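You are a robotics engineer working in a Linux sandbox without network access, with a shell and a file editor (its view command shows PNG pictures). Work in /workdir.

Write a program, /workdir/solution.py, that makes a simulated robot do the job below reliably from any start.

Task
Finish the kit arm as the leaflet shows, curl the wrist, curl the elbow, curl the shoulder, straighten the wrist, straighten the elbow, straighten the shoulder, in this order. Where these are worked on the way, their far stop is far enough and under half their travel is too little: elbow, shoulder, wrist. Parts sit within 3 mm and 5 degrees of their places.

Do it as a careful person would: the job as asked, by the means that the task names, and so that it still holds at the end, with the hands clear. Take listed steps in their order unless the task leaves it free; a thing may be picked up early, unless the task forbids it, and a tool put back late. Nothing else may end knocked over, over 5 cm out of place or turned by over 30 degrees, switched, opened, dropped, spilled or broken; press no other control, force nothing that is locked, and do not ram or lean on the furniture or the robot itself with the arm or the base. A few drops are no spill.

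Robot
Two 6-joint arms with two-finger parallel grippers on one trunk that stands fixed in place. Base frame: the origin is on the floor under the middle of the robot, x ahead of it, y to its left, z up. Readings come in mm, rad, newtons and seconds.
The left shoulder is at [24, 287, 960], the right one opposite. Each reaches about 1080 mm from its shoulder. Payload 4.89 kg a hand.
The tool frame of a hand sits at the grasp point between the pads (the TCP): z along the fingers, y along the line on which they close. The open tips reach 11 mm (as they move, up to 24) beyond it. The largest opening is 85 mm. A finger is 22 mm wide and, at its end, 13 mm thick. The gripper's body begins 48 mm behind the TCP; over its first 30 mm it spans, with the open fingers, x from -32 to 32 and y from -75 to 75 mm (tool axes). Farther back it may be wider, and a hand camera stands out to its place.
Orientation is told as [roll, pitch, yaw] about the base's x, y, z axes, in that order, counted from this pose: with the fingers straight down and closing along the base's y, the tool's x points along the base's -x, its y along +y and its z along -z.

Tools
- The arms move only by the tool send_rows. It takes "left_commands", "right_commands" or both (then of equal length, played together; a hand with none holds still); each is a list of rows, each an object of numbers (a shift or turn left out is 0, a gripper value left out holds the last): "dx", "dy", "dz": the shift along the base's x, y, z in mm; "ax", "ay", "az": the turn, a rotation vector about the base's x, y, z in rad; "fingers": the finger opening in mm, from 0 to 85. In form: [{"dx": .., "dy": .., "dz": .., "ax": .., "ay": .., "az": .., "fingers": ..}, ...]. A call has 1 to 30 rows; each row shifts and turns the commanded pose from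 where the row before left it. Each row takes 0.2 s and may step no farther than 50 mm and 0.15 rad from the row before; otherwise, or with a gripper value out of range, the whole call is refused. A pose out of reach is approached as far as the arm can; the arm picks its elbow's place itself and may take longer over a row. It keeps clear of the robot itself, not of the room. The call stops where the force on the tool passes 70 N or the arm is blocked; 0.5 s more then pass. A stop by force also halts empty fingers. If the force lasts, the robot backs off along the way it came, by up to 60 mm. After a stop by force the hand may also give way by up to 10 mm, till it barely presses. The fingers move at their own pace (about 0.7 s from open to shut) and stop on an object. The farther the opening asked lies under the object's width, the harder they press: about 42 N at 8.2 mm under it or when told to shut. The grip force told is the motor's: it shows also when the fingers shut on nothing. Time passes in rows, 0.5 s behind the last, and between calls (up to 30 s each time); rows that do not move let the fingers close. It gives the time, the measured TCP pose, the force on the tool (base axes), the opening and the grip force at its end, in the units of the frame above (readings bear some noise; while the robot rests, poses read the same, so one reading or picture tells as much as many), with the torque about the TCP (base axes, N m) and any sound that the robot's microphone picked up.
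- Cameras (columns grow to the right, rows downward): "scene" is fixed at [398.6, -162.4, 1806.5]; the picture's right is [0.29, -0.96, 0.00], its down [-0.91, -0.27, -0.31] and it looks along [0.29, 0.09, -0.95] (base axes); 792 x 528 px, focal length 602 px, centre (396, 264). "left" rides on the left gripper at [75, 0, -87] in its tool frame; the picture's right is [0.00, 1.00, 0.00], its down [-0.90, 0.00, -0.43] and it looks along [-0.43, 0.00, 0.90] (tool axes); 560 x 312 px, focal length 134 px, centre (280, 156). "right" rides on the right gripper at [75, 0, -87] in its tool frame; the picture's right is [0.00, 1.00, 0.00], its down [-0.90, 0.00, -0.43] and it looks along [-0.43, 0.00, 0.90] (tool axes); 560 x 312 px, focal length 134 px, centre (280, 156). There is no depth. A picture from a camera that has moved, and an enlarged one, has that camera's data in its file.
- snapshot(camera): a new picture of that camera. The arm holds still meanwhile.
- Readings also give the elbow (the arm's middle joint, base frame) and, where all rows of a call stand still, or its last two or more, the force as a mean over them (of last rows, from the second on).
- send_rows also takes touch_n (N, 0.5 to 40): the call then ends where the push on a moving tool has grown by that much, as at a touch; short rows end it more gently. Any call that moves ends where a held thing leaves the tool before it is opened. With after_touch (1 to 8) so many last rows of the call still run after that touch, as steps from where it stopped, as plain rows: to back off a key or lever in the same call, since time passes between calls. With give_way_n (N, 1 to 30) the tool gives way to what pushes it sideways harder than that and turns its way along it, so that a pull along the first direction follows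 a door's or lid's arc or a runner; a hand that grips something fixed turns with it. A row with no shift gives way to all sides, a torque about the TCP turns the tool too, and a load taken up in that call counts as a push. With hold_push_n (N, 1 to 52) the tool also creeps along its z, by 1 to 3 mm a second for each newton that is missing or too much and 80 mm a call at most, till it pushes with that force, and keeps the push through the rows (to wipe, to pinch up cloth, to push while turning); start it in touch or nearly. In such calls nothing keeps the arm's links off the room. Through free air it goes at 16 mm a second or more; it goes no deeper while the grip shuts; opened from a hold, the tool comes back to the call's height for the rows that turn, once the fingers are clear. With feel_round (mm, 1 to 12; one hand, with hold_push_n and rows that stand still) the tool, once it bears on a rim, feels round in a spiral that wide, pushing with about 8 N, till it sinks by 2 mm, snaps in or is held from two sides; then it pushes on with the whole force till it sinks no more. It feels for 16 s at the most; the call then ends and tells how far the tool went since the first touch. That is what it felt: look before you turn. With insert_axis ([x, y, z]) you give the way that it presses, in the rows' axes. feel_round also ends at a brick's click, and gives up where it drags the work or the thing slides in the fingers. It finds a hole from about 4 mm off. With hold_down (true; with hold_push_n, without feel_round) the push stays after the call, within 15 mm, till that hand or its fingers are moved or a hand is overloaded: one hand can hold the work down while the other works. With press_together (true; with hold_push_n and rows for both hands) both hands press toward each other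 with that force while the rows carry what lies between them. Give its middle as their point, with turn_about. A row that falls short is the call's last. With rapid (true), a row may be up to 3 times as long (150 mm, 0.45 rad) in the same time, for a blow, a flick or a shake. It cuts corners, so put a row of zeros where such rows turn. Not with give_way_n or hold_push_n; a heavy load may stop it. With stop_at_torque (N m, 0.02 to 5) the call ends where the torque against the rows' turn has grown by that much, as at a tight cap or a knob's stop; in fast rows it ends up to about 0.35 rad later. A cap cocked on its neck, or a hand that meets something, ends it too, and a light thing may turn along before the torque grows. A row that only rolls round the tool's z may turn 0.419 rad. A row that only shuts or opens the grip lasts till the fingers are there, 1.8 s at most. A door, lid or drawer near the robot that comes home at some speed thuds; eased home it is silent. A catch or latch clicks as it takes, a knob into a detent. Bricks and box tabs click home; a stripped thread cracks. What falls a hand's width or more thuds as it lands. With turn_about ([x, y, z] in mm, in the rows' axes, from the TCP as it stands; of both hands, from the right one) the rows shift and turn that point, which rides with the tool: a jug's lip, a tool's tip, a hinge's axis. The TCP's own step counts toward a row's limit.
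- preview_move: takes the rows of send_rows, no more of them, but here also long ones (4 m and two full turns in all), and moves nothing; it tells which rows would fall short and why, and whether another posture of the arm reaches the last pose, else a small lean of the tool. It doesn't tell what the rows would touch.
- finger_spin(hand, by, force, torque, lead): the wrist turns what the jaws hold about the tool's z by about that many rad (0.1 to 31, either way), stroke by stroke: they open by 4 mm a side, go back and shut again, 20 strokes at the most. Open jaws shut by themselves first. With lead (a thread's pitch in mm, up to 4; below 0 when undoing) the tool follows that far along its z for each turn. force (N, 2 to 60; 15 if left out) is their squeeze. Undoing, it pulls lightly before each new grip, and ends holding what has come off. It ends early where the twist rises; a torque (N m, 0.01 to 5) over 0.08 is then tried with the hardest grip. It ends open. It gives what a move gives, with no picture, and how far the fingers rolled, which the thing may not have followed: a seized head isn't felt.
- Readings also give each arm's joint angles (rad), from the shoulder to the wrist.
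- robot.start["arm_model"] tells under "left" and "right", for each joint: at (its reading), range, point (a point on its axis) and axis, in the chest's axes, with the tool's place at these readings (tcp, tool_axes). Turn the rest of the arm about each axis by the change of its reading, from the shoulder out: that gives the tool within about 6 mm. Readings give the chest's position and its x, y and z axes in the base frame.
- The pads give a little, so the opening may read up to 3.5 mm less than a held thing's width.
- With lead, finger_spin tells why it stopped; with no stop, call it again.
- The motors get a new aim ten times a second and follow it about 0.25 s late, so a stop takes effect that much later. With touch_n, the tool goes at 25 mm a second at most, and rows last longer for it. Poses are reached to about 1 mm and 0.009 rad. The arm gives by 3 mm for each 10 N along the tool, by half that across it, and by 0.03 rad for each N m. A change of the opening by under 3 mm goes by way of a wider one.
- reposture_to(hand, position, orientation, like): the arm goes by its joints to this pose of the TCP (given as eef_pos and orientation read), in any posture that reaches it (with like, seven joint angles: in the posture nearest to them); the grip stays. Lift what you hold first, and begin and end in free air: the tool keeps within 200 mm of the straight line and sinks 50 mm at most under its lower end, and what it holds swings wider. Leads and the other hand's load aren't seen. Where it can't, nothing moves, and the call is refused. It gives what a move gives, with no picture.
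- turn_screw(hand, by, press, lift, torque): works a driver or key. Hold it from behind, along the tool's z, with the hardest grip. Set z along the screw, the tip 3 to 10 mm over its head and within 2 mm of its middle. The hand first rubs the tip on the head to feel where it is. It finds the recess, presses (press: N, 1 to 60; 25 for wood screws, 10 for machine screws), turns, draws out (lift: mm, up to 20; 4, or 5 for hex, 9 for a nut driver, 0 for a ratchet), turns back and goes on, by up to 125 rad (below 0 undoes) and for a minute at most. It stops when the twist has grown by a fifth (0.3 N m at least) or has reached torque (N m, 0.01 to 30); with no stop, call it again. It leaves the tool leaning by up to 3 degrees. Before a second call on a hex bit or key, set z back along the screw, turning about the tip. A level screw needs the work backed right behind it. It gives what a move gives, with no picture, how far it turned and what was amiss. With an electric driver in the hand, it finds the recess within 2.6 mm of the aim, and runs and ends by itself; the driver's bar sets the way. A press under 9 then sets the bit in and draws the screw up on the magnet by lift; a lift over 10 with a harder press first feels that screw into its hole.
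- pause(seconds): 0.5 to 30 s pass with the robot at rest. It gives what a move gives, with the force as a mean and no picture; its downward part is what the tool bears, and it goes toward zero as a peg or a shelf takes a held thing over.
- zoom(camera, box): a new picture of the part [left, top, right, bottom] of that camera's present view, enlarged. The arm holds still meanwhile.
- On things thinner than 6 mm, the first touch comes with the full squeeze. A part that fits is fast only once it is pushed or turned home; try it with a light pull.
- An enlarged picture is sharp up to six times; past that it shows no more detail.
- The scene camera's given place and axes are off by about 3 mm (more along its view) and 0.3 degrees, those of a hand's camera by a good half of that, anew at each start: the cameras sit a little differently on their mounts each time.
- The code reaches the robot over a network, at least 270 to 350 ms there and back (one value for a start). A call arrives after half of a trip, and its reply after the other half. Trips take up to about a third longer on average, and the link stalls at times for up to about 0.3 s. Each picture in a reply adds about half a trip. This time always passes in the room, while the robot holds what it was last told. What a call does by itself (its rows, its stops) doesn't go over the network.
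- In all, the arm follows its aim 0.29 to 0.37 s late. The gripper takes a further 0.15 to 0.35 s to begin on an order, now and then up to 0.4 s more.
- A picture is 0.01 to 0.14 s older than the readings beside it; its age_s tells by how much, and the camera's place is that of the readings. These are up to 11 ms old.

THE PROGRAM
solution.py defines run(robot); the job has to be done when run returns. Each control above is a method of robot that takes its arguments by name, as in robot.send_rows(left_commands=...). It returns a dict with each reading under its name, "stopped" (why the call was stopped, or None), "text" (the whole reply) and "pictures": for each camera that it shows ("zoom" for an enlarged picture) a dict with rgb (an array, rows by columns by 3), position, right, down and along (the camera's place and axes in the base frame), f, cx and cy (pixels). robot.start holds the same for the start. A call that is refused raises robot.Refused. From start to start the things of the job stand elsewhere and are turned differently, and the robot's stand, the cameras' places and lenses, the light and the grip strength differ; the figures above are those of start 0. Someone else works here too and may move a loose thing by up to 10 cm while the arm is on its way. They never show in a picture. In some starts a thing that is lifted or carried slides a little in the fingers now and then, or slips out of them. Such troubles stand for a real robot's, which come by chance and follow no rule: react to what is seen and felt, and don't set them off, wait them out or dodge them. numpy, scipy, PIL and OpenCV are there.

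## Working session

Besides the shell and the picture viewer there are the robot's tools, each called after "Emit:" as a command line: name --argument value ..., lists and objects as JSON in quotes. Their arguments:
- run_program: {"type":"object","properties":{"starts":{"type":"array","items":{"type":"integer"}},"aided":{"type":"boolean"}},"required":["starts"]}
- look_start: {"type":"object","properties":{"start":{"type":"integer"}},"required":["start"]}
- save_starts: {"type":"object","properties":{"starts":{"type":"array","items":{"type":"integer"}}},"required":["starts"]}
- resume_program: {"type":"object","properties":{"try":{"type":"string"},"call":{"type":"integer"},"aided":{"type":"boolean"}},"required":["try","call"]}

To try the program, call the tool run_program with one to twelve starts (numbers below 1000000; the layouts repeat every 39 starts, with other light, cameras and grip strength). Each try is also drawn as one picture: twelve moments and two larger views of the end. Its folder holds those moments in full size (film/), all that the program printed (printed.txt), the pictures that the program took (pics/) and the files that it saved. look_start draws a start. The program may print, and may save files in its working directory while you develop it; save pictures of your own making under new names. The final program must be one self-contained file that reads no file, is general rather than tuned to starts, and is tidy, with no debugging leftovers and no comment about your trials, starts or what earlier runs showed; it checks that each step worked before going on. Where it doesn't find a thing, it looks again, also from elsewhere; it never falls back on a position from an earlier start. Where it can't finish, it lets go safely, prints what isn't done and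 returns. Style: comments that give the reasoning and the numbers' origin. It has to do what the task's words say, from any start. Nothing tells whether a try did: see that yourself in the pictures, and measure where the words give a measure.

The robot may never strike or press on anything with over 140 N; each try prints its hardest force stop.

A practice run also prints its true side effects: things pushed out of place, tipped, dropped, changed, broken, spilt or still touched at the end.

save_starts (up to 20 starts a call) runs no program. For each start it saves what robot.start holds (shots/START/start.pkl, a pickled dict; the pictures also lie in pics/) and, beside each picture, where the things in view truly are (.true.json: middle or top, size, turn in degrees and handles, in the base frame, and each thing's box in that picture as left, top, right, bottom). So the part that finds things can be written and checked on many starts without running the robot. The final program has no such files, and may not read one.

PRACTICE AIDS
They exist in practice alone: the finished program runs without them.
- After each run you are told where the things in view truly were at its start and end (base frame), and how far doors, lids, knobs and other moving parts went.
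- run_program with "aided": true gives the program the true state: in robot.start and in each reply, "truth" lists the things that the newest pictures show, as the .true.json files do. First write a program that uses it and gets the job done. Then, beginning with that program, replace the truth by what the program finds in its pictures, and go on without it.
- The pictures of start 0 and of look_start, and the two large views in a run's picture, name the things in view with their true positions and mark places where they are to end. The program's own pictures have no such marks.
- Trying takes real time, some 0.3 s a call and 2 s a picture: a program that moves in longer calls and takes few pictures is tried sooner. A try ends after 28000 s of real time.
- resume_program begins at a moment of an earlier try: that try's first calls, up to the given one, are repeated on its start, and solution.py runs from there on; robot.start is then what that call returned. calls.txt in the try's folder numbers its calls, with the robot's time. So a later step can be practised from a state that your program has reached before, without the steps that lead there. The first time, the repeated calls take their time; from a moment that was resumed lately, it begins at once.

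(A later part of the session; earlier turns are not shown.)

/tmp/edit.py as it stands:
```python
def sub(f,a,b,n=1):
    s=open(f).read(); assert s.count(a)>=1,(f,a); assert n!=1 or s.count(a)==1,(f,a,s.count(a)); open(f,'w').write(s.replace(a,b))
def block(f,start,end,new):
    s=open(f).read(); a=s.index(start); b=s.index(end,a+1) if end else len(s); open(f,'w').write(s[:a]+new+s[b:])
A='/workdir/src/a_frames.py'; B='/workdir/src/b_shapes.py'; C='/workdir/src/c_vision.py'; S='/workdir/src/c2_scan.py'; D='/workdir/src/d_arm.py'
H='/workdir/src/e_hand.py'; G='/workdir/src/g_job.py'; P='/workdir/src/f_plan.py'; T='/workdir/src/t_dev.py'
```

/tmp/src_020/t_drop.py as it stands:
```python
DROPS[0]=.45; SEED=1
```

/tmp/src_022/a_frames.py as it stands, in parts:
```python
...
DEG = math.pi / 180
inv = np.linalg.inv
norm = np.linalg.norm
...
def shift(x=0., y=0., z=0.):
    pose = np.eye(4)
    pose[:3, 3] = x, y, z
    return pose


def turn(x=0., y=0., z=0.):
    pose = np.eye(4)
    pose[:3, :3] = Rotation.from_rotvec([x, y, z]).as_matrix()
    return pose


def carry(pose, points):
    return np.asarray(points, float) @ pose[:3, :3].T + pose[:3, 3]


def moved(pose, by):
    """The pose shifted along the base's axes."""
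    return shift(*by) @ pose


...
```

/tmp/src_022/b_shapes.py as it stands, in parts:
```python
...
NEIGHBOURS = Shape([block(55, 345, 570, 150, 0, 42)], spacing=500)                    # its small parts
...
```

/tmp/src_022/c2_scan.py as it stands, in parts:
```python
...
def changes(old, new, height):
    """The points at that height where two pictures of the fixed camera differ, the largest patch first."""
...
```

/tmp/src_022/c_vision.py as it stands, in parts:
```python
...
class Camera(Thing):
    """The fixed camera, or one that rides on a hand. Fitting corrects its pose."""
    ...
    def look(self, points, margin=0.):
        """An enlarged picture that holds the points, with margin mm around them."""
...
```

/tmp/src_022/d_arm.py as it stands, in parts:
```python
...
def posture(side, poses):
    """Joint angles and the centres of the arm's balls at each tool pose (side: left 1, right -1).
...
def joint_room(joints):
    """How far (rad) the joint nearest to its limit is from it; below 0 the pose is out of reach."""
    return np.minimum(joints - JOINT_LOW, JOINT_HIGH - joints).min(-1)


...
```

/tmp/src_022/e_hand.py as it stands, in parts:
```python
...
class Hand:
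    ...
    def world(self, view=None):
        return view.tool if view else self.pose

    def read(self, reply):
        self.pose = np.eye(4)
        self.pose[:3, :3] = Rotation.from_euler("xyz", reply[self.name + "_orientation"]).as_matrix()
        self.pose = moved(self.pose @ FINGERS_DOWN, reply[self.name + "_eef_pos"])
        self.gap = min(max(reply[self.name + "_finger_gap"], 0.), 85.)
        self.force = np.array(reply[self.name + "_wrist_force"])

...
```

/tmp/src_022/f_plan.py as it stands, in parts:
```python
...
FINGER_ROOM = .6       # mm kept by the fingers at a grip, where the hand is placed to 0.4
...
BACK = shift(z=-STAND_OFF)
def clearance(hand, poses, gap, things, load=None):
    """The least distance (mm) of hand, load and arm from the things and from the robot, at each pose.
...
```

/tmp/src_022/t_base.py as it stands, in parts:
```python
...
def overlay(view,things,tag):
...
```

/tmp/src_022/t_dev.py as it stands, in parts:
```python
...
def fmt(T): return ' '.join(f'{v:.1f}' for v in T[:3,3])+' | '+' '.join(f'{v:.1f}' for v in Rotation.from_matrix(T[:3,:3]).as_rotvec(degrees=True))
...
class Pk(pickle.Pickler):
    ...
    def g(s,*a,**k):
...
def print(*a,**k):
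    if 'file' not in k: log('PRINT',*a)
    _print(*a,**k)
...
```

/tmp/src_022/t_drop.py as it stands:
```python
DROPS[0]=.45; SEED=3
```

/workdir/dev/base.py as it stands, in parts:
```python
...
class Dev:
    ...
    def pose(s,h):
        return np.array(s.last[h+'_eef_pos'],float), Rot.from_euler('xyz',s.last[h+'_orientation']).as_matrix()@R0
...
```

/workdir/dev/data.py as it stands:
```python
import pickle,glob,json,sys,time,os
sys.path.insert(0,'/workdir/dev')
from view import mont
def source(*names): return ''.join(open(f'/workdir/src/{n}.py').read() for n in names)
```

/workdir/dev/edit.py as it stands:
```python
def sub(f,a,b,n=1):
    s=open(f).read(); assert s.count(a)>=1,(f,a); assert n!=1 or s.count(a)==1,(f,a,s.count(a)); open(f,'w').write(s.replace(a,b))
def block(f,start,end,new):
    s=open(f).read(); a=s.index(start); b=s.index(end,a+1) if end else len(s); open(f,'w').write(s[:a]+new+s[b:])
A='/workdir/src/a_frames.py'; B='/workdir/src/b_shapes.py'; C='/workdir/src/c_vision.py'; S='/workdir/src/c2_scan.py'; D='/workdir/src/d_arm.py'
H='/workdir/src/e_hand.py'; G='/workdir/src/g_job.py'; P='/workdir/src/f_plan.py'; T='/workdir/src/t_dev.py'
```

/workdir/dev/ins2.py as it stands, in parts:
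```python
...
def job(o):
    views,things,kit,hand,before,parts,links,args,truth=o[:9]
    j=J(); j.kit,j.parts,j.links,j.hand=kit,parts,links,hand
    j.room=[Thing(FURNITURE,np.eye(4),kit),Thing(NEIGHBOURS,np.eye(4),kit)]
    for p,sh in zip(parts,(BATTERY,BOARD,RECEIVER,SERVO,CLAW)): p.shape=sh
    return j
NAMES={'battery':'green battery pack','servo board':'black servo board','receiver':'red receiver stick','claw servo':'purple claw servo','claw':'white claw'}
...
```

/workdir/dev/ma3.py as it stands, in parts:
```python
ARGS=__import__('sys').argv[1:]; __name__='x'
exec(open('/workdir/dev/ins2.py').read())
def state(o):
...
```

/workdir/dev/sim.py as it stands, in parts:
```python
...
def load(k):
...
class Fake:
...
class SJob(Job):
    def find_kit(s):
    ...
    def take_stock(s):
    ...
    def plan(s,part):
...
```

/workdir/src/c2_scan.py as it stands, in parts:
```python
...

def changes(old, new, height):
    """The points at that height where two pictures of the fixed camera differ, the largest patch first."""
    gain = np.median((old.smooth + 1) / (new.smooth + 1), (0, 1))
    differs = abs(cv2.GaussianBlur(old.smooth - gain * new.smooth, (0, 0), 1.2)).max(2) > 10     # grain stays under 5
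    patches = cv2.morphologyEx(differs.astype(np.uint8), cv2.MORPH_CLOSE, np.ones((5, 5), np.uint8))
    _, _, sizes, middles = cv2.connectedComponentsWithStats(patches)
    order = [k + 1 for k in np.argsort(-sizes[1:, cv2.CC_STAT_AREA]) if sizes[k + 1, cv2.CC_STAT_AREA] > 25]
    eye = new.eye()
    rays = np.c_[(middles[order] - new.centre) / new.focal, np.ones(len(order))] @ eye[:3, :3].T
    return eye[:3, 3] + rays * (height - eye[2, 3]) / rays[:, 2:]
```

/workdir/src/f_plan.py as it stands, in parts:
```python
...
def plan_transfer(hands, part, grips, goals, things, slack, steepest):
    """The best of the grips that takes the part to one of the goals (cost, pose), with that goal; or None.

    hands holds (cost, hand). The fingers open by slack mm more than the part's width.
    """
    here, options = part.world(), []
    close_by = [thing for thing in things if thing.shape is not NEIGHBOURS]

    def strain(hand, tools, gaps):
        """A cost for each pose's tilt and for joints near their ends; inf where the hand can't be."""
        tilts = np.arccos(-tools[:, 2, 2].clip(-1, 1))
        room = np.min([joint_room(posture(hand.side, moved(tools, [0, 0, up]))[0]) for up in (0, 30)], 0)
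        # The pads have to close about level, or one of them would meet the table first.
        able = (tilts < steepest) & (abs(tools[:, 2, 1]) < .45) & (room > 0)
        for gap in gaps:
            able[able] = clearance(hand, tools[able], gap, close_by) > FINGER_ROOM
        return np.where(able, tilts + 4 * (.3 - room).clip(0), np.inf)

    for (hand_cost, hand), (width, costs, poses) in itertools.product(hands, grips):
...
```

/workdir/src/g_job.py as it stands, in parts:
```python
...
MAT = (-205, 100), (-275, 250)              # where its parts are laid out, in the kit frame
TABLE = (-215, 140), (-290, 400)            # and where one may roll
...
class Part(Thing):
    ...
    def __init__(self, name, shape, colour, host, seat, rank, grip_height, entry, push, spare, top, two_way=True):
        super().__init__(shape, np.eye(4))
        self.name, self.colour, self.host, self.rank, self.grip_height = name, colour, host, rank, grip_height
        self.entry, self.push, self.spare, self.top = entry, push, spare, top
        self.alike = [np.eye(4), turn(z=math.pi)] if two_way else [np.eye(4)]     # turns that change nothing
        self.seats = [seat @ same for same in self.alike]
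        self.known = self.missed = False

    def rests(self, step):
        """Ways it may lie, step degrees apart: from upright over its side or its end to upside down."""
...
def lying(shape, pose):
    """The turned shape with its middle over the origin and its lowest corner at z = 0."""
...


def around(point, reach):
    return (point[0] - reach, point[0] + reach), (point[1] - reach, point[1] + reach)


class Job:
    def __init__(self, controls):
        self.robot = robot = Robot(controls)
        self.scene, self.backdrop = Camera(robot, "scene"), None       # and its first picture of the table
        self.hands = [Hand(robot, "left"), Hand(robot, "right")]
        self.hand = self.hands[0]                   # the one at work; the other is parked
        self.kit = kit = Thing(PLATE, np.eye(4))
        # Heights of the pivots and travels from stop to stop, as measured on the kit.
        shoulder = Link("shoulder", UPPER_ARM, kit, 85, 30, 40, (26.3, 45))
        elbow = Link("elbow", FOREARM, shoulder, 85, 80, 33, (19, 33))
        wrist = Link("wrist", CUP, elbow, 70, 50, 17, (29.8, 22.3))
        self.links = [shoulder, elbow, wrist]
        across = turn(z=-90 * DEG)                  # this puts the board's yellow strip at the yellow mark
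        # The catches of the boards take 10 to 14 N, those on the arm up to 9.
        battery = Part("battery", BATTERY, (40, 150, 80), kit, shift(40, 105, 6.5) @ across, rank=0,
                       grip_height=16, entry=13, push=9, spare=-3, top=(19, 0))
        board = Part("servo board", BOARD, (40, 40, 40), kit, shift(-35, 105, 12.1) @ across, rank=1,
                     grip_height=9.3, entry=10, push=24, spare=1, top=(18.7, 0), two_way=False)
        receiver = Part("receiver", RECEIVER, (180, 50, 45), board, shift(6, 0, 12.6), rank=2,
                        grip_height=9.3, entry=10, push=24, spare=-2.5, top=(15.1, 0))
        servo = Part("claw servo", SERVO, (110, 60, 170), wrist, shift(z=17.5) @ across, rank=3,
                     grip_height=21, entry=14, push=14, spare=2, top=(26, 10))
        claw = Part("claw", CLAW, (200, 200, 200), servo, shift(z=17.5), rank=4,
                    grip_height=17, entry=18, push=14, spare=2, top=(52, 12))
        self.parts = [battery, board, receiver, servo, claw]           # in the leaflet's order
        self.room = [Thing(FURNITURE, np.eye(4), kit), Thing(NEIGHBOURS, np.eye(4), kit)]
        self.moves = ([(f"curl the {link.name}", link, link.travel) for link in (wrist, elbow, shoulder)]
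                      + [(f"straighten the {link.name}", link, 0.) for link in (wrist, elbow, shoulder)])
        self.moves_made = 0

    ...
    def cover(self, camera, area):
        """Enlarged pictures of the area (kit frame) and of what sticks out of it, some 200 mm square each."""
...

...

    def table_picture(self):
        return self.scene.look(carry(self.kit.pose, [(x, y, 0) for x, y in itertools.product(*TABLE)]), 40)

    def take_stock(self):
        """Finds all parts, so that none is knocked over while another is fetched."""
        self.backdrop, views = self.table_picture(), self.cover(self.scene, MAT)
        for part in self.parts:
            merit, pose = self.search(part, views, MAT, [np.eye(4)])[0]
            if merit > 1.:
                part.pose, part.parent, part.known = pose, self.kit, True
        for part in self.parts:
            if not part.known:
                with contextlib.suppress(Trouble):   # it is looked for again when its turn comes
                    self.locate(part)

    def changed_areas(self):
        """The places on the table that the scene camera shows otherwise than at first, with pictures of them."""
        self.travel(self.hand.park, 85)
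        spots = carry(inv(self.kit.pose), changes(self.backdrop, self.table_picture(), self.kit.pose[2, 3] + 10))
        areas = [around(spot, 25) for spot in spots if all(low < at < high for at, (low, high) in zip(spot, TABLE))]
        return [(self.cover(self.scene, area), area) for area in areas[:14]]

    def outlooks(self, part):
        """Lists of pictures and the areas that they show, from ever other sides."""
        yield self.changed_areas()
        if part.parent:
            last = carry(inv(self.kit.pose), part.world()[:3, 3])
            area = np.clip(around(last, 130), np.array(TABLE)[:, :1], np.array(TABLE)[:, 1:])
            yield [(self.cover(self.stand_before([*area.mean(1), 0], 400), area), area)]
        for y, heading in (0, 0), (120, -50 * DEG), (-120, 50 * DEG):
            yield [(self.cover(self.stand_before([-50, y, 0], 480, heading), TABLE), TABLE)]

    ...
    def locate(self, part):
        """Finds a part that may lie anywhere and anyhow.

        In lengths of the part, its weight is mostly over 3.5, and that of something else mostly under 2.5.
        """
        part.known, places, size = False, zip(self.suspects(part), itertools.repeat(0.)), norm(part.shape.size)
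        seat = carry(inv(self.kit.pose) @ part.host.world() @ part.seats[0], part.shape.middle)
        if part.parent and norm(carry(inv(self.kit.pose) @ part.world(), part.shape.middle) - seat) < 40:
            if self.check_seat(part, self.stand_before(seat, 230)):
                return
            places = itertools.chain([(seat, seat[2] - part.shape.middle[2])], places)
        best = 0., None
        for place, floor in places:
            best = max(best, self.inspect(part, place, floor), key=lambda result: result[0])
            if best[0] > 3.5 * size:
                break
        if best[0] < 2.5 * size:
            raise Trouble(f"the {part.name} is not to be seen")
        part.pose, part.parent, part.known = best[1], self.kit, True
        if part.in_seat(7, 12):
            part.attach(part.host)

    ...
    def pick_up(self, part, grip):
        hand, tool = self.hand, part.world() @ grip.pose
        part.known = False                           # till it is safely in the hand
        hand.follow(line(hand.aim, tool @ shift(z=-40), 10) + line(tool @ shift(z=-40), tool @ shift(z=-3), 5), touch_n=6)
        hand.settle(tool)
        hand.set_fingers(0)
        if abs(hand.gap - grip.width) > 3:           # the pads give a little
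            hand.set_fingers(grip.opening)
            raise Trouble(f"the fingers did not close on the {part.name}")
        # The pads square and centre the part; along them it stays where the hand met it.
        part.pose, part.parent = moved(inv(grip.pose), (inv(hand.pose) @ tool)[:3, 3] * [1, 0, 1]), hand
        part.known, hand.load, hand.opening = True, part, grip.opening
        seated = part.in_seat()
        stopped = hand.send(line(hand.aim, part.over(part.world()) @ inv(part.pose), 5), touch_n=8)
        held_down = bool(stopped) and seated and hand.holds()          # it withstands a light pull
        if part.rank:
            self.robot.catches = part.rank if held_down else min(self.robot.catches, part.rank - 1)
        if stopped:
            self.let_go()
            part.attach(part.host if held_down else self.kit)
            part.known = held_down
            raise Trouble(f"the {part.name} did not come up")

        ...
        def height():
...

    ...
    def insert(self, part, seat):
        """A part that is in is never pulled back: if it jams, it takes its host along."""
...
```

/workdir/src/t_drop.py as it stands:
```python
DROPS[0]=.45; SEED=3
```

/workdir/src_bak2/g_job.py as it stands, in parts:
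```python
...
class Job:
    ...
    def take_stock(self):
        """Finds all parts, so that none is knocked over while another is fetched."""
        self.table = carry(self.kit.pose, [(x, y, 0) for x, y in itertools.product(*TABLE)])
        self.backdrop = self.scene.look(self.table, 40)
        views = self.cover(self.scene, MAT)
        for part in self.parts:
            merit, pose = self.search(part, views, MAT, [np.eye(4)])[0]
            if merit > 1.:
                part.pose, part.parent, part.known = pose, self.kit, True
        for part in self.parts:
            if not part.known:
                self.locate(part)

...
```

```bash
cd /workdir; cat > /tmp/c2.py <<'EOF'
__name__='x'
exec(open('/workdir/dev/ins2.py').read())
ims=[]
for f in sorted(glob.glob('/workdir/runs/02[12]_*/snap_*_changed_areas.pkl')):
    o=load(f); b=o[9]; v=o[0][0]; j=job(o)
    if b is None: continue
    b.smooth=cv2.GaussianBlur(255*(b.rgb.astype(np.float32)/255)**.8,(0,0),.7)
    k=b.focal/v.focal; M=np.array([[k,0,0],[0,k,0]],float); M[:,2]=b.centre-.5-k*(v.centre-.5)
    w=copy.copy(b); w.smooth=cv2.warpAffine(v.smooth,M,b.rgb.shape[1::-1],dst=b.smooth.copy(),flags=cv2.INTER_CUBIC,borderMode=cv2.BORDER_TRANSPARENT)
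    spots=carry(inv(j.kit.pose),changes(b,w,j.kit.pose[2,3]+10))
    spots=np.array([s for s in spots if all(lo<a<hi for a,(lo,hi) in zip(s,TABLE))]).reshape(-1,3)
    lost=[p for p in j.parts if not p.known]
    txt=''
    for p in lost:
        t=o[8].get(NAMES[p.name])
        if t and len(spots):
            c=carry(inv(j.kit.pose),t['centre']); d=norm(spots[:,:2]-c[:2],axis=1); txt+=f' {p.name} at {c.round()} rank {d.argmin()} d {d.min():.0f}'
    print(f[14:-18],len(spots),txt)
EOF
python /tmp/c2.py
```

```text
021_start118/snap_046 9  battery at [-28. 238.  18.] rank 0 d 5
021_start118/snap_150 8  receiver at [-110.   41.    8.] rank 1 d 44
021_start118/snap_225 13  claw servo at [-124. -188.    6.] rank 4 d 6
021_start118/snap_295 11  claw at [-145.  -73.   17.] rank 0 d 39
021_start119/snap_067 6  servo board at [-101.  165.    9.] rank 0 d 32
021_start119/snap_158 7  claw servo at [-640.  275. -736.] rank 2 d 495
021_start119/snap_242 6  claw servo at [-640.  275. -736.] rank 2 d 495
021_start119/snap_325 11  claw servo at [-640.  275. -736.] rank 2 d 495
021_start119/snap_404 9  claw servo at [-640.  274. -736.] rank 2 d 495
021_start119/snap_483 6  claw servo at [-640.  274. -736.] rank 2 d 495
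021_start121/snap_049 6  battery at [-99. -43.  21.] rank 1 d 6
021_start121/snap_108 6  servo board at [-34. 103.  28.] rank 0 d 30
021_start121/snap_219 13  claw servo at [-103.   10.   17.] rank 6 d 2
021_start122/snap_050 23  battery at [ -57. -202.   10.] rank 0 d 4
021_start122/snap_088 23  battery at [ -56. -202.   10.] rank 0 d 3
021_start122/snap_149 24  servo board at [-70. 209.   9.] rank 0 d 19
021_start122/snap_201 26  receiver at [-105.  150.    8.] rank 0 d 34
021_start122/snap_279 16  claw at [-123.   -6.   26.] rank 4 d 8
021_start123/snap_049 23  battery at [ 31. 109.  24.] rank 0 d 5
021_start125/snap_068 5  servo board at [-118.  199.    9.] rank 2 d 2
021_start125/snap_115 5  servo board at [-111.  222.    9.] rank 0 d 16
021_start125/snap_164 4  servo board at [-77. 162.  12.] rank 0 d 23
021_start125/snap_233 4  receiver at [-164.   23.    8.] rank 1 d 28
021_start125/snap_278 4  receiver at [-121.   35.    8.] rank 1 d 35
021_start125/snap_318 4  receiver at [-149.  177.    8.] rank 2 d 26
021_start125/snap_392 5  claw servo at [-140.  -26.   16.] rank 4 d 9
021_start125/snap_447 7  claw at [-91. -98.   9.] rank 1 d 27
021_start125/snap_485 8  claw at [-135.  -81.    9.] rank 2 d 19
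021_start125/snap_517 10  claw at [-129.  -69.    9.] rank 1 d 24
021_start126/snap_045 21  battery at [-126.  -18.   10.] rank 0 d 37
021_start126/snap_136 20  receiver at [-129.  -26.    9.] rank 0 d 45
021_start126/snap_203 30  claw servo at [-35. -60.  23.] rank 2 d 23
021_start126/snap_292 15  claw at [-103. -136.    9.] rank 0 d 11
021_start128/snap_043 16  battery at [-53. 220.  10.] rank 0 d 45
021_start128/snap_079 14  battery at [-53. 220.  10.] rank 0 d 45
021_start128/snap_115 13  battery at [-53. 220.  10.] rank 0 d 45
021_start128/snap_155 15  battery at [-53. 220.  10.] rank 0 d 45
021_start128/snap_194 15  battery at [-53. 220.  10.] rank 0 d 45
021_start130/snap_148 9  claw at [ -29. -166.   11.] rank 3 d 11
021_start133/snap_136 10  claw servo at [-465.  189. -735.] rank 2 d 325
021_start133/snap_231 9  claw servo at [-465.  189. -735.] rank 2 d 325
021_start133/snap_325 9  claw servo at [-465.  189. -735.] rank 2 d 325
021_start133/snap_419 10  claw servo at [-465.  189. -735.] rank 2 d 325
021_start133/snap_504 9  claw servo at [-465.  189. -735.] rank 2 d 325
021_start134/snap_058 3  servo board at [-96. 119.  12.] rank 0 d 28
021_start134/snap_150 5  claw servo at [-141. -136.    6.] rank 2 d 13
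021_start134/snap_207 6  claw servo at [ -63. -128.    7.] rank 4 d 5
021_start134/snap_280 7  claw at [  27. -176.   27.] rank 4 d 35
021_start136/snap_039 2  battery at [  4. 103.  22.] rank 1 d 15
021_start136/snap_123 6  receiver at [-147.  -42.    8.] rank 4 d 10
021_start136/snap_150 5  receiver at [-135.  -35.    8.] rank 4 d 9
021_start136/snap_207 9  claw servo at [-18. -81.  15.] rank 4 d 2
022_start156/snap_098 14  servo board at [-80. 152.  13.] rank 0 d 33
022_start156/snap_158 11  receiver at [-91. -24.   8.] rank 3 d 27
022_start156/snap_196 11  receiver at [-91. -24.   8.] rank 3 d 28
022_start156/snap_245 12  receiver at [-136.  -16.    8.] rank 3 d 12
022_start156/snap_278 10  receiver at [-147.  -15.    8.] rank 3 d 13
022_start156/snap_354 11  claw servo at [-123.  -95.   11.] rank 4 d 6
022_start159/snap_142 8  claw at [ -43. -147.   28.] rank 4 d 12
022_start166/snap_049 14  battery at [-120.   -6.    9.] rank 1 d 18
022_start166/snap_097 11  battery at [ 96. 101.  13.] rank 0 d 11
022_start166/snap_189 12  battery at [ 96. 101.  13.] rank 0 d 10
022_start166/snap_286 11  battery at [ 96. 101.  13.] rank 0 d 10
022_start166/snap_382 10  battery at [ 96. 101.  13.] rank 0 d 10
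022_start166/snap_478 12  battery at [ 96. 101.  13.] rank 0 d 10
022_start167/snap_065 10  servo board at [-105.   59.   13.] rank 0 d 31
022_start167/snap_180 12  claw servo at [-150. -110.    7.] rank 2 d 34
022_start167/snap_215 13  claw servo at [-136. -208.    7.] rank 5 d 10
022_start167/snap_274 16  claw at [-127.  -70.   27.] rank 3 d 4
022_start168/snap_045 7  battery at [-139.   79.    9.] rank 0 d 6
022_start168/snap_078 7  battery at [-13. 105.  27.] rank 0 d 4
022_start168/snap_130 8  servo board at [-128.  111.    9.] rank 0 d 24
022_start168/snap_228 11  claw servo at [ -39. -159.   17.] rank 5 d 1
022_start170/snap_074 7  servo board at [-35. 107.  27.] rank 0 d 35
022_start171/snap_049 24  battery at [ 26. 104.  25.] rank 0 d 10
022_start171/snap_113 22  servo board at [-68. 168.  13.] rank 0 d 45
022_start171/snap_174 27  servo board at [-135.  181.    9.] rank 0 d 34
022_start171/snap_241 25  receiver at [-38. 268.   8.] rank 4 d 14
022_start171/snap_263 25  receiver at [-38. 268.   8.] rank 4 d 14
022_start171/snap_285 25  receiver at [-38. 268.   8.] rank 4 d 14
022_start171/snap_305 26  receiver at [-38. 268.   8.] rank 4 d 14
022_start171/snap_327 24  receiver at [-38. 268.   8.] rank 4 d 14
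022_start171/snap_347 25  receiver at [-38. 268.   8.] rank 4 d 14
022_start171/snap_368 24  receiver at [-38. 268.   8.] rank 4 d 14
022_start171/snap_389 25  receiver at [-38. 268.   8.] rank 4 d 14
022_start171/snap_409 25  receiver at [-38. 268.   8.] rank 4 d 14
022_start172/snap_091 8  receiver at [-171.   27.    9.] rank 4 d 6
022_start172/snap_123 7  receiver at [-148.  -68.    9.] rank 3 d 18
022_start172/snap_154 7  receiver at [-148.  -80.    9.] rank 3 d 22
022_start172/snap_254 12  claw at [-193.   96.   10.] rank 3 d 17
022_start174/snap_050 8  battery at [-62. -22.  41.] rank 0 d 17
022_start174/snap_158 6  battery at [-136.  -15.   35.] rank 0 d 20
022_start174/snap_305 8  claw at [-416.   21. -732.] rank 5 d 260
022_start174/snap_412 10  claw at [-415.   22. -732.] rank 5 d 260
022_start174/snap_519 8  claw at [-416.   21. -732.] rank 5 d 259
022_start174/snap_622 8  claw at [-416.   21. -732.] rank 5 d 260
022_start174/snap_725 9  claw at [-416.   21. -732.] rank 6 d 260
```

```bash
cd /workdir; cat > /tmp/e2.py <<'EOF'
import sys; sys.path.insert(0,'/workdir/dev')
from edit import *
block(S,'def changes(old, new, height):',None,'''def changes(old, new, height):
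    """The patches where two like pictures of the fixed camera differ, the largest first: their corners at that height."""
    gain = np.median((old.smooth + 1) / (new.smooth + 1), (0, 1))
    differs = abs(cv2.GaussianBlur(old.smooth - gain * new.smooth, (0, 0), 1.2)).max(2) > 10     # grain stays under 5
    patches = cv2.morphologyEx(differs.astype(np.uint8), cv2.MORPH_CLOSE, np.ones((5, 5), np.uint8))
    eye = new.eye()
    for left, top, wide, high, size in sorted(cv2.connectedComponentsWithStats(patches)[2][1:], key=lambda box: -box[4]):
        if size > 25:
            pixels = np.array([(x, y) for x in (left, left + wide) for y in (top, top + high)])
            rays = np.c_[(pixels - new.centre) / new.focal, np.ones(4)] @ eye[:3, :3].T
            yield eye[:3, 3] + rays * (height - eye[2, 3]) / rays[:, 2:]
''')
sub(G,'''def around(point, reach):
    return (point[0] - reach, point[0] + reach), (point[1] - reach, point[1] + reach)
''','''def around(points, reach):
    """The area that reaches so far beyond a point or points of the kit frame, as far as the table goes."""
    points, table = np.atleast_2d(points)[:, :2], np.array(TABLE)
    return np.c_[points.min(0) - reach, points.max(0) + reach].clip(table[:, :1], table[:, 1:])
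''')
sub(G,'''        self.scene, self.backdrop = Camera(robot, "scene"), None       # and its first picture of the table
''','''        self.scene = Camera(robot, "scene")
        self.table = self.backdrop = None           # the table's corners, and that camera's first picture of it
''')
sub(G,'''    def table_picture(self):
        return self.scene.look(carry(self.kit.pose, [(x, y, 0) for x, y in itertools.product(*TABLE)]), 40)

''','')
sub(G,'''        self.backdrop, views = self.table_picture(), self.cover(self.scene, MAT)
''','''        self.table = carry(self.kit.pose, [(x, y, 0) for x, y in itertools.product(*TABLE)])
        self.backdrop, views = self.scene.look(self.table, 40), self.cover(self.scene, MAT)
''')
block(G,'        spots = carry(inv(self.kit.pose), changes(','    def outlooks','''        patches = changes(self.backdrop, self.scene.look(self.table, 40), self.kit.pose[2, 3] + 10)
        areas = [around(carry(inv(self.kit.pose), corners), 12) for corners in patches]
        areas = [area for area in areas if np.diff(area).min() > 12]
        return [(self.cover(self.scene, area), area) for area in areas[:14]]

''')
sub(G,'''            last = carry(inv(self.kit.pose), part.world()[:3, 3])
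            area = np.clip(around(last, 130), np.array(TABLE)[:, :1], np.array(TABLE)[:, 1:])
''','''            area = around(carry(inv(self.kit.pose), part.world()[:3, 3]), 130)
''')
EOF
python /tmp/e2.py; grep -n "around(" src/g_job.py; cat dev/sim.py | head -70
```

```text
69:def around(points, reach):
263:        areas = [around(carry(inv(self.kit.pose), corners), 12) for corners in patches]
271:            area = around(carry(inv(self.kit.pose), part.world()[:3, 3]), 130)
315:                     for match in self.search(part, [first], around(place, 30), [rest], spreads, floor, keep=2)]
361:        area, floor = around(corners.mean(0), 10), corners[:, 2].min()
"""offline planner test: perfect robot, vision replaced by truth"""
import pickle,sys,json,time,warnings
warnings.simplefilter('ignore')
sys.path.insert(0,'/workdir/dev')
from data import source
exec(source('a_frames','b_shapes','c_vision','c2_scan','d_arm','e_hand','f_plan','g_job'))
NAMES=['green battery pack','black servo board','red receiver stick','purple claw servo','white claw']
def load(k):
    s=pickle.load(open(f'/workdir/shots/{k}/start.pkl','rb')); t={}
    import glob
    for f in glob.glob(f'/workdir/shots/{k}/pics/*.true.json'):
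        for x in json.load(open(f))['things']: t[x['name']]=x
    return s,t
class Fake:
    class Refused(Exception): pass
    def __init__(s,start):
        s.start=start; s.r=dict(start); s.t=0; s.calls=0; s.job=None; s.minroom=9
    def send_rows(s,left_commands=None,right_commands=None,**o):
        n='left' if left_commands else 'right'; rows=left_commands or right_commands
        assert len(rows)<=30
        R=Rotation.from_euler('xyz',s.r[n+'_orientation']); p=np.array(s.r[n+'_eef_pos'],float); r=dict(s.r); qs=[]
        for w in rows:
            d=np.array([w['dx'],w['dy'],w['dz']]); a=np.array([w['ax'],w['ay'],w['az']])
            assert norm(d)<=50 and norm(a)<=.15,(d,a)
            p=p+d; R=Rotation.from_rotvec(a)*R
            T=np.eye(4); T[:3,:3]=R.as_matrix(); T=moved(T@FINGERS_DOWN,p); qs.append(posture(1 if n=='left' else -1,T)[0][0])
            if 'fingers' in w: r[n+'_finger_gap']=max(w['fingers'],s.job.width)
            s.t+=max(.2,norm(d)/25 if 'touch_n' in o else 0)
        qs=np.array(qs)
        if joint_room(qs).min()<-.05: print('  !! joint limit',[f.name for f in __import__('traceback').extract_stack()][-7:-1],joint_room(qs).round(2),joint_room(qs).min(),qs[joint_room(qs).argmin()].round(2))
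        if len(qs)>1 and abs(np.diff(qs,axis=0)).max()>.45: print('  !! joint jump',abs(np.diff(qs,axis=0)).max(0).round(2))
        s.t+=1; s.calls+=1
        r[n+'_eef_pos']=p; r[n+'_orientation']=R.as_euler('xyz'); r['stopped']=None; r['text']=''; s.r=r; return r
class SJob(Job):
    def find_kit(s):
        sh=s.truth['shoulder']; s.kit.pose=shift(*sh['pivot'][:2],742)@turn(z=math.atan2(sh['axis'][1],sh['axis'][0])); s.park_both()
    def take_stock(s):
        for p,n in zip(s.parts,NAMES):
            t=s.truth[n]; p.pose=shift(*t['centre'][:2],742)@turn(z=t['yaw']*DEG); p.attach(s.kit); p.known=True
    def survey(s):
        for distance, heading in (300, 0), (190, 70 * DEG), (190, -70 * DEG):
            s.stand_before([-10, 85, 10], distance, heading, same_hand=True)
        s.hand.kit_pose=s.kit.pose
    def confirm(s,p): return True
    def measure_load(s,*a): pass
    def lower_in(s,part,seat):
        s.hand.go(seat@shift(z=max(0,-part.spare))@inv(part.pose)); s.robot.catches=max(s.robot.catches,part.rank); return True
    def check_seat(s,part,cam):
        part.pose, part.parent = nearest(part.seats, inv(part.host.world()) @ part.world()), part.host; part.known=True; return True
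    def measure_arm(s):
        riders = [thing for thing in s.seen() if thing.rides_on(s.links[0])]
        points = np.vstack([thing.corners() for thing in riders])
        middle = carry(inv(s.kit.pose), (points.min(0) + points.max(0)) / 2)
        s.stand_before(middle, 300, lean=45 * DEG)
    def plan(s,part):
        r=Job.plan(s,part); g=r[0]; s.width=g.width
        tl=[round(math.degrees(math.acos(np.clip(-(T@g.pose)[2,2],-1,1)))) for T in (part.world(),r[1])]
        hold=(inv(g.pose)@shift(z=part.grip_height))[:3,3]
        e=f"{part.name}:{g.hand.name[0]} w{g.width:.0f} t{tl} h{tip_reach(g.width)-hold[2]:.0f}/{hold[0]:.0f}{' REGRIP' if r[2] is None else ''}"
        if e not in s.log[-1:]: s.log.append(e)
        return r
    def set_down(s,part,goal):
        s.travel(part.over(goal)@inv(part.pose)); s.hand.go(goal@inv(part.pose)); s.let_go()
_route=route
def route(*a):
    t=time.time(); r=_route(*a); t=time.time()-t
    if not r or t>8: print(f'  route {t:.1f}s',r and [T[:3,3].round().tolist() for T in r],'' if r else [T[:3,3].round().tolist() for T in a[1:3]])
    return r
_pb=plan_bend
def plan_bend(hands,link,goal,things):
```

```bash
cd /workdir; cat > /tmp/e3.py <<'EOF'
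import sys; sys.path.insert(0,'/workdir/dev')
from edit import *
block(G,'def around(points, reach):','class Job:','''def around(points, reach):
    """The area ((x from, to), (y from, to)) that reaches so far beyond a point or points."""
    points = np.atleast_2d(points)[:, :2]
    return np.c_[points.min(0) - reach, points.max(0) + reach]


def on_table(area):
    return area.clip(*np.transpose(TABLE)[:, :, None])


''')
sub(G,'[around(carry(inv(self.kit.pose), corners), 12) for corners in patches]','[on_table(around(carry(inv(self.kit.pose), corners), 12)) for corners in patches]')
sub(G,'area = around(carry(inv(self.kit.pose), part.world()[:3, 3]), 130)','area = on_table(around(carry(inv(self.kit.pose), part.world()[:3, 3]), 130))')
EOF
python /tmp/e3.py
cat > /tmp/p1.py <<'EOF'
import sys
__name__='x'
exec(open('/workdir/dev/sim.py').read())
print(on_table(around([130,0,3],30)),on_table(around([[0,-300,3],[10,-200,4]],12)))
for k in (166%39,):
  for yaw in (0,30,60,90,120,150):
   for x in (96,):
    st,t=load(k); rb=Fake(st); JOB=j=SJob(rb); rb.job=j; j.truth=t; j.log=[]; j.width=0
    j.find_kit(); j.take_stock()
    for h in j.hands: h.kit_pose=j.kit.pose
    p=j.parts[0]; p.pose=shift(x,101,3)@turn(z=yaw*DEG)@lying(p.shape,turn(x=math.pi))
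    t0=time.time()
    try: g,goal,seat=Job.plan(j,p); r=f'{g.hand.name} {g.width:.0f} lean {math.degrees(math.acos(np.clip(goal[2,2],-1,1))):.0f}'
    except Trouble: r='NONE'
    print(k,yaw,x,r,f'{time.time()-t0:.0f}s',flush=True)
EOF
python /tmp/p1.py; python - <<'EOF'
__name__='x'
exec(open('/workdir/dev/ins2.py').read())
o=load('/workdir/runs/022_start166/snap_118_inspect.pkl'); print(o[8]['green battery pack']); j=job(o); print(fmt(j.kit.pose))
cv2.imwrite('/tmp/v.png',np.hstack([overlay(v,[j.kit],'',700) for v in o[0][-2:]])[...,::-1])
EOF
```

```text
[[100 140]
 [-30  30]] [[ -12   22]
 [-290 -188]]
10 0 96 left 37 lean 78 17s
10 30 96 NONE 20s
10 60 96 NONE 22s
10 90 96 left 68 lean 78 17s
10 120 96 NONE 21s
10 150 96 NONE 22s
{'name': 'green battery pack', 'centre': [604.0, 151.0, 755.0], 'size': [68.0, 37.0, 19.0], 'yaw': 91.0, 'tilt': 170, 'foot_top_z': [742.0, 768.0]}
507.9 50.0 741.7 | -0.00 -0.00 0.08
```

View /tmp/v.png

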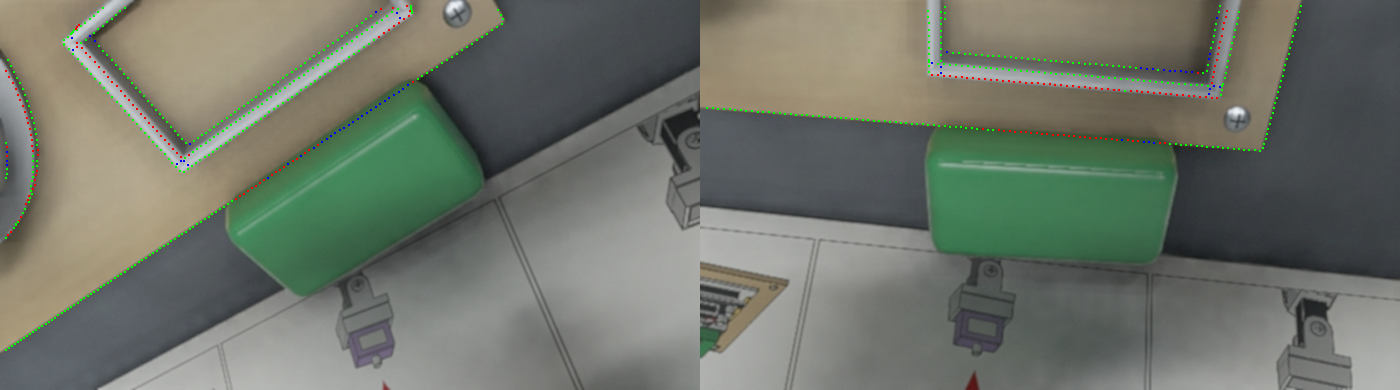

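```bash
cd /workdir; cat > /tmp/e4.py <<'EOF'
import sys; sys.path.insert(0,'/workdir/dev')
from edit import *
sub(G,'''        In lengths of the part, its weight is mostly over 3.5, and that of something else mostly under 2.5.
''','''        In lengths of the part, its weight is mostly over 3.5. That of something else is mostly under 2.5,
        and under 1.5 where it has to show the part's colour as well.
''')
sub(G,'if best[0] < 2.5 * size:','if best[0] < (1.5 if np.ptp(part.colour) else 2.5) * size:')
sub(G,'''        self.known = self.missed = False
''','''        self.known = self.missed = False
        self.barred = []                            # poses of the tool at which it could not be gripped
''')
sub(G,'''        part.known = False                           # till it is safely in the hand
''','''        part.known = False                           # till it is safely in the hand
        part.barred.append(tool)                     # likewise
''')
sub(G,'''        part.known, hand.load, hand.opening = True, part, grip.opening
''','''        part.known, part.barred, hand.load, hand.opening = True, [], part, grip.opening
''')
sub(P,'''        """A cost for each pose's tilt and for joints near their ends; inf where the hand can't be."""
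        tilts = np.arccos(-tools[:, 2, 2].clip(-1, 1))
''','''        """A cost for each pose's tilt, for joints near their ends and for risks; inf where the hand can't be."""
        tilts = np.arccos(-tools[:, 2, 2].clip(-1, 1))
''')
sub(P,'''        return np.where(able, tilts + 4 * (.3 - room).clip(0), np.inf)
''','''        # The neighbours' parts are not measured, so the hand reaches in among them as little as it can.
        # Where it has failed more than once to get at the part, it comes from another side.
        risks = 1.5 * np.maximum(0., sum(
            (tools[:, :3, 2] @ other[:3, 2] > .8) & (norm(tools[:, :3, 3] - other[:3, 3], axis=1) < 30)
            for other in part.barred) - np.ones(len(tools)))
        risks[able] -= clearance(hand, tools[able], gaps[1], neighbours).clip(None, 0) / 15
        return np.where(able, tilts + 4 * (.3 - room).clip(0) + risks, np.inf)
''')
sub(P,'''    close_by = [thing for thing in things if thing.shape is not NEIGHBOURS]
''','''    neighbours = [thing for thing in things if thing.shape is NEIGHBOURS]
    close_by = [thing for thing in things if thing not in neighbours]
''')
EOF
python /tmp/e4.py
cat > /tmp/p2.py <<'EOF'
__name__='x'
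exec(open('/workdir/dev/ins2.py').read())
o=load('/workdir/runs/022_start171/snap_247_confirm.pkl'); j=job(o); p=o[7][0]
cv2.imwrite('/tmp/v.png',overlay(o[0][-1],[p],'',700)[...,::-1]); kp=j.kit.pose; pp=p.pose
exec(open('/workdir/dev/sim.py').read())
st,t=load(171%39); rb=Fake(st); JOB=j=SJob(rb); rb.job=j; j.truth=t; j.log=[]; j.width=0
j.find_kit(); j.take_stock()
for h in j.hands: h.kit_pose=j.kit.pose
for q in j.parts[:2]: q.pose,q.parent=q.seats[0],q.host
p=j.parts[2]; p.pose=pp
for n in range(5):
    g,goal,seat=Job.plan(j,p); T=inv(kp)@p.world()@g.pose; print(g.hand.name,g.width,T[:3,3].round(),T[:3,2].round(2),f'lean {math.degrees(math.acos(np.clip(goal[2,2],-1,1))):.0f}'); p.barred.append(p.world()@g.pose)
EOF
python /tmp/p2.py; ls runs/022_start171/film | head -3
```

```text
right 16.0 [-64. 273.  24.] [ 0.85 -0.16 -0.5 ] lean 65
right 16.0 [-64. 273.  24.] [ 0.85 -0.16 -0.5 ] lean 65
right 16.0 [-64. 273.  24.] [ 0.85 -0.16 -0.5 ] lean 65
right 16.0 [-64. 273.  24.] [ 0.85 -0.16 -0.5 ] lean 65
right 16.0 [-64. 273.  24.] [ 0.85 -0.16 -0.5 ] lean 65
00_0s.png
01_44s.png
02_72s.png
```

```bash
cd /workdir; cat > /tmp/e5.py <<'EOF'
import sys; sys.path.insert(0,'/workdir/dev')
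from edit import *
block(P,'    neighbours = [thing for thing in things','    for (hand_cost, hand), (width, costs, poses)','''    # Only the fingers may reach in among the neighbours' parts, whose places are not measured.
    close_by = [thing for thing in things if thing.shape is not NEIGHBOURS]

    def strain(hand, tools, gaps):
        """A cost for each pose's tilt and for joints near their ends; inf where the hand can't be."""
        tilts = np.arccos(-tools[:, 2, 2].clip(-1, 1))
        room = np.min([joint_room(posture(hand.side, moved(tools, [0, 0, up]))[0]) for up in (0, 30)], 0)
        failures = sum((tools[:, :3, 2] @ other[:3, 2] > .95) & (norm(tools[:, :3, 3] - other[:3, 3], axis=1) < 15)
                       for other in part.barred)
        # The pads have to close about level, or one of them would meet the table first.
        able = (tilts < steepest) & (abs(tools[:, 2, 1]) < .45) & (room > 0) & (failures < 2)
        for gap in gaps:
            able[able] = clearance(hand, tools[able], gap, close_by) > FINGER_ROOM
        able[able] = clearance(hand, tools[able] @ BACK, gaps[1], things) > 0
        return np.where(able, tilts + 4 * (.3 - room).clip(0), np.inf)

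''')
EOF
python /tmp/e5.py; python /tmp/p2.py; tail -25 dev/sim.py
```

```text
right 16.0 [-58. 272.  28.] [ 0.63 -0.12 -0.77] lean 78
right 16.0 [-58. 272.  28.] [ 0.63 -0.12 -0.77] lean 78
right 16.0 [-41. 269.  28.] [ 0.17 -0.03 -0.98] lean 180
right 16.0 [-41. 269.  28.] [ 0.17 -0.03 -0.98] lean 180
right 16.0 [-42. 269.  29.] [ 0.49 -0.09 -0.87] lean 180
        tl=[round(math.degrees(math.acos(np.clip(-(T@g.pose)[2,2],-1,1)))) for T in (part.world(),r[1])]
        hold=(inv(g.pose)@shift(z=part.grip_height))[:3,3]
        e=f"{part.name}:{g.hand.name[0]} w{g.width:.0f} t{tl} h{tip_reach(g.width)-hold[2]:.0f}/{hold[0]:.0f}{' REGRIP' if r[2] is None else ''}"
        if e not in s.log[-1:]: s.log.append(e)
        return r
    def set_down(s,part,goal):
        s.travel(part.over(goal)@inv(part.pose)); s.hand.go(goal@inv(part.pose)); s.let_go()
_route=route
def route(*a):
    t=time.time(); r=_route(*a); t=time.time()-t
    if not r or t>8: print(f'  route {t:.1f}s',r and [T[:3,3].round().tolist() for T in r],'' if r else [T[:3,3].round().tolist() for T in a[1:3]])
    return r
_pb=plan_bend
def plan_bend(hands,link,goal,things):
    r=_pb(hands,link,goal,things)
    if r: JOB.width=r[0].width
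    if r: JOB.log.append(f"{link.name[:2]}:{r[0].hand.name[0]} w{r[0].width:.0f} {r[1]/DEG:.0f}")
    return r
if __name__=='__main__':
  for k in eval(sys.argv[1]):
    st,t=load(k); rb=Fake(st); JOB=j=SJob(rb); rb.job=j; j.truth=t; j.log=[]; j.width=0; t0=time.time()
    print('==',k,t['shoulder']['pivot'],t['shoulder']['axis'])
    try: j.work()
    except (Trouble,KeyError) as e: print('  FAILED',repr(e))
    print('  ','; '.join(j.log)); print(f'   robot {rb.t:.0f}s calls {rb.calls} cpu {time.time()-t0:.0f}')
```

```bash
cd /workdir; export OMP_NUM_THREADS=1 OPENBLAS_NUM_THREADS=1; (timeout 560 python dev/sim.py "range(0,20,2)" > /tmp/s0.txt 2>&1 & timeout 560 python dev/sim.py "range(1,20,2)" > /tmp/s1.txt 2>&1; wait); cat /tmp/s0.txt /tmp/s1.txt | grep -v '^   robot' | sed 's/; wr:.*//' | cut -c1-250
```

```text
== 0 [808.0, -50.0, 827.0] [1.0, 0.0, 0.0]
   battery:l w37 t[10, 10] h7/-0; servo board:r w46 t[10, 10] h4/-0 REGRIP; servo board:r w46 t[0, 0] h7/0; receiver:r w16 t[0, 0] h5/0; claw servo:r w12 t[10, 10] h7/-0; claw:r w19 t[10, 10] h7/-0
== 2 [642.0, -6.0, 827.0] [0.71, -0.71, 0.0]
   battery:l w37 t[10, 10] h7/0; servo board:l w46 t[10, 10] h5/0; receiver:l w16 t[0, 0] h5/0; claw servo:l w12 t[0, 0] h9/0; claw:l w19 t[0, 0] h12/0
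== 4 [819.0, -112.0, 827.0] [0.71, -0.71, 0.0]
   battery:l w37 t[10, 10] h9/-0 REGRIP; battery:l w68 t[20, 20] h4/0; servo board:l w60 t[10, 10] h5/0; receiver:l w36 t[10, 10] h7/4; claw servo:r w12 t[0, 0] h9/0; claw:r w19 t[0, 0] h12/0
== 6 [748.0, -112.0, 827.0] [0.71, -0.71, 0.0]
   battery:l w68 t[10, 10] h7/0; servo board:l w46 t[0, 0] h7/0; receiver:l w16 t[0, 0] h5/0; claw servo:r w12 t[0, 0] h9/0; claw:r w19 t[0, 0] h12/0
== 8 [607.0, 30.0, 827.0] [0.71, -0.71, 0.0]
   battery:l w37 t[10, 10] h7/0; servo board:l w46 t[0, 0] h7/0; receiver:l w16 t[0, 0] h5/-0; claw servo:l w12 t[0, 0] h9/0; claw:l w19 t[0, 0] h12/0
== 10 [508.0, 50.0, 827.0] [1.0, 0.0, 0.0]
   battery:l w37 t[0, 0] h9/0; servo board:l w46 t[0, 0] h7/0; receiver:l w16 t[0, 0] h5/0; claw servo:r w12 t[0, 0] h9/0; claw:r w19 t[0, 0] h12/0
== 12 [658.0, 0.0, 827.0] [1.0, 0.0, 0.0]
   battery:l w37 t[0, 0] h9/0; servo board:l w46 t[10, 10] h5/-0; receiver:l w16 t[0, 0] h5/0; claw servo:r w12 t[0, 0] h9/0; claw:r w19 t[0, 0] h12/0
== 14 [642.0, 65.0, 827.0] [0.71, -0.71, 0.0]
   battery:l w37 t[10, 10] h7/0; servo board:l w46 t[0, 0] h7/0; receiver:l w16 t[0, 0] h5/0; claw servo:l w12 t[0, 0] h9/0; claw:l w19 t[0, 0] h12/0
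== 16 [819.0, -41.0, 827.0] [0.71, -0.71, 0.0]
   battery:l w68 t[20, 20] h4/0; servo board:l w46 t[0, 0] h7/0; receiver:l w16 t[0, 0] h5/0; claw servo:l w23 t[20, 20] h5/-0; claw:l w34 t[20, 20] h12/0
== 18 [607.0, -41.0, 827.0] [0.71, -0.71, 0.0]
   battery:l w37 t[10, 10] h7/0; servo board:l w46 t[0, 0] h7/0; receiver:l w16 t[0, 0] h5/0; claw servo:l w12 t[0, 0] h9/0; claw:l w19 t[0, 0] h12/0
== 1 [571.0, -76.0, 827.0] [0.71, -0.71, 0.0]
   battery:l w37 t[0, 0] h9/0; servo board:l w46 t[0, 0] h4/0; receiver:l w16 t[10, 10] h4/7; claw servo:l w12 t[0, 0] h9/0; claw:l w19 t[0, 0] h12/0
== 3 [677.0, 30.0, 827.0] [0.71, -0.71, 0.0]
   battery:l w37 t[10, 10] h7/0; servo board:l w46 t[0, 0] h7/0; receiver:l w16 t[0, 0] h5/0; claw servo:l w12 t[0, 0] h9/0; claw:l w19 t[0, 0] h12/0
== 5 [642.0, -6.0, 827.0] [0.71, -0.71, 0.0]
   battery:l w37 t[10, 10] h7/0; servo board:l w46 t[0, 0] h7/0; receiver:l w16 t[0, 0] h5/0; claw servo:l w12 t[0, 0] h9/0; claw:l w19 t[0, 0] h12/0
== 7 [748.0, -41.0, 827.0] [0.71, -0.71, 0.0]
   battery:l w68 t[10, 10] h7/0; servo board:l w60 t[0, 0] h5/0; receiver:l w36 t[0, 0] h5/0; claw servo:l w12 t[0, 0] h9/0; claw:l w19 t[10, 10] h12/-0
== 9 [558.0, 0.0, 827.0] [1.0, 0.0, 0.0]
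   battery:l w37 t[0, 0] h9/0; servo board:l w60 t[30, 30] h5/-6; receiver:l w16 t[0, 0] h5/-0; claw servo:l w12 t[0, 0] h9/0; claw:l w19 t[0, 0] h12/0
== 11 [819.0, -41.0, 827.0] [0.71, -0.71, 0.0]
   battery:l w68 t[20, 20] h4/0; servo board:l w46 t[20, 20] h4/0 REGRIP; servo board:l w46 t[0, 0] h7/0; receiver:l w16 t[0, 0] h5/0; claw servo:r w12 t[10, 10] h7/-0; claw:r w19 t[10, 10] h12/0
== 13 [748.0, -41.0, 827.0] [0.71, -0.71, 0.0]
   battery:l w68 t[10, 10] h7/0; servo board:l w46 t[0, 0] h7/0; receiver:l w16 t[0, 0] h5/0; claw servo:l w12 t[0, 0] h9/0; claw:l w19 t[10, 10] h12/-0
== 15 [708.0, -50.0, 827.0] [1.0, 0.0, 0.0]
   battery:l w37 t[0, 0] h5/0; servo board:l w60 t[20, 20] h5/-0; receiver:r w36 t[20, 20] h5/6; claw servo:r w12 t[0, 0] h9/0; claw:r w19 t[0, 0] h12/0
== 17 [708.0, -50.0, 827.0] [1.0, 0.0, 0.0]
   battery:l w37 t[0, 0] h9/0; servo board:l w46 t[0, 0] h7/0; receiver:r w36 t[0, 0] h5/0; claw servo:r w12 t[0, 0] h9/0; claw:r w19 t[0, 0] h12/0
== 19 [558.0, 0.0, 827.0] [1.0, 0.0, 0.0]
   battery:l w37 t[0, 0] h9/0; servo board:r w60 t[10, 10] h5/0; receiver:l w16 t[0, 0] h5/0; claw servo:l w12 t[10, 10] h7/0; claw:l w19 t[20, 20] h12/0
```

```bash
cd /workdir; echo 'DROPS[0]=.35; SEED=4' > src/t_drop.py; dev/build.sh t_dev.py t_drop.py; python -c "import solution"; cp -r src /tmp/src_023
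```

```text
(no output)
```

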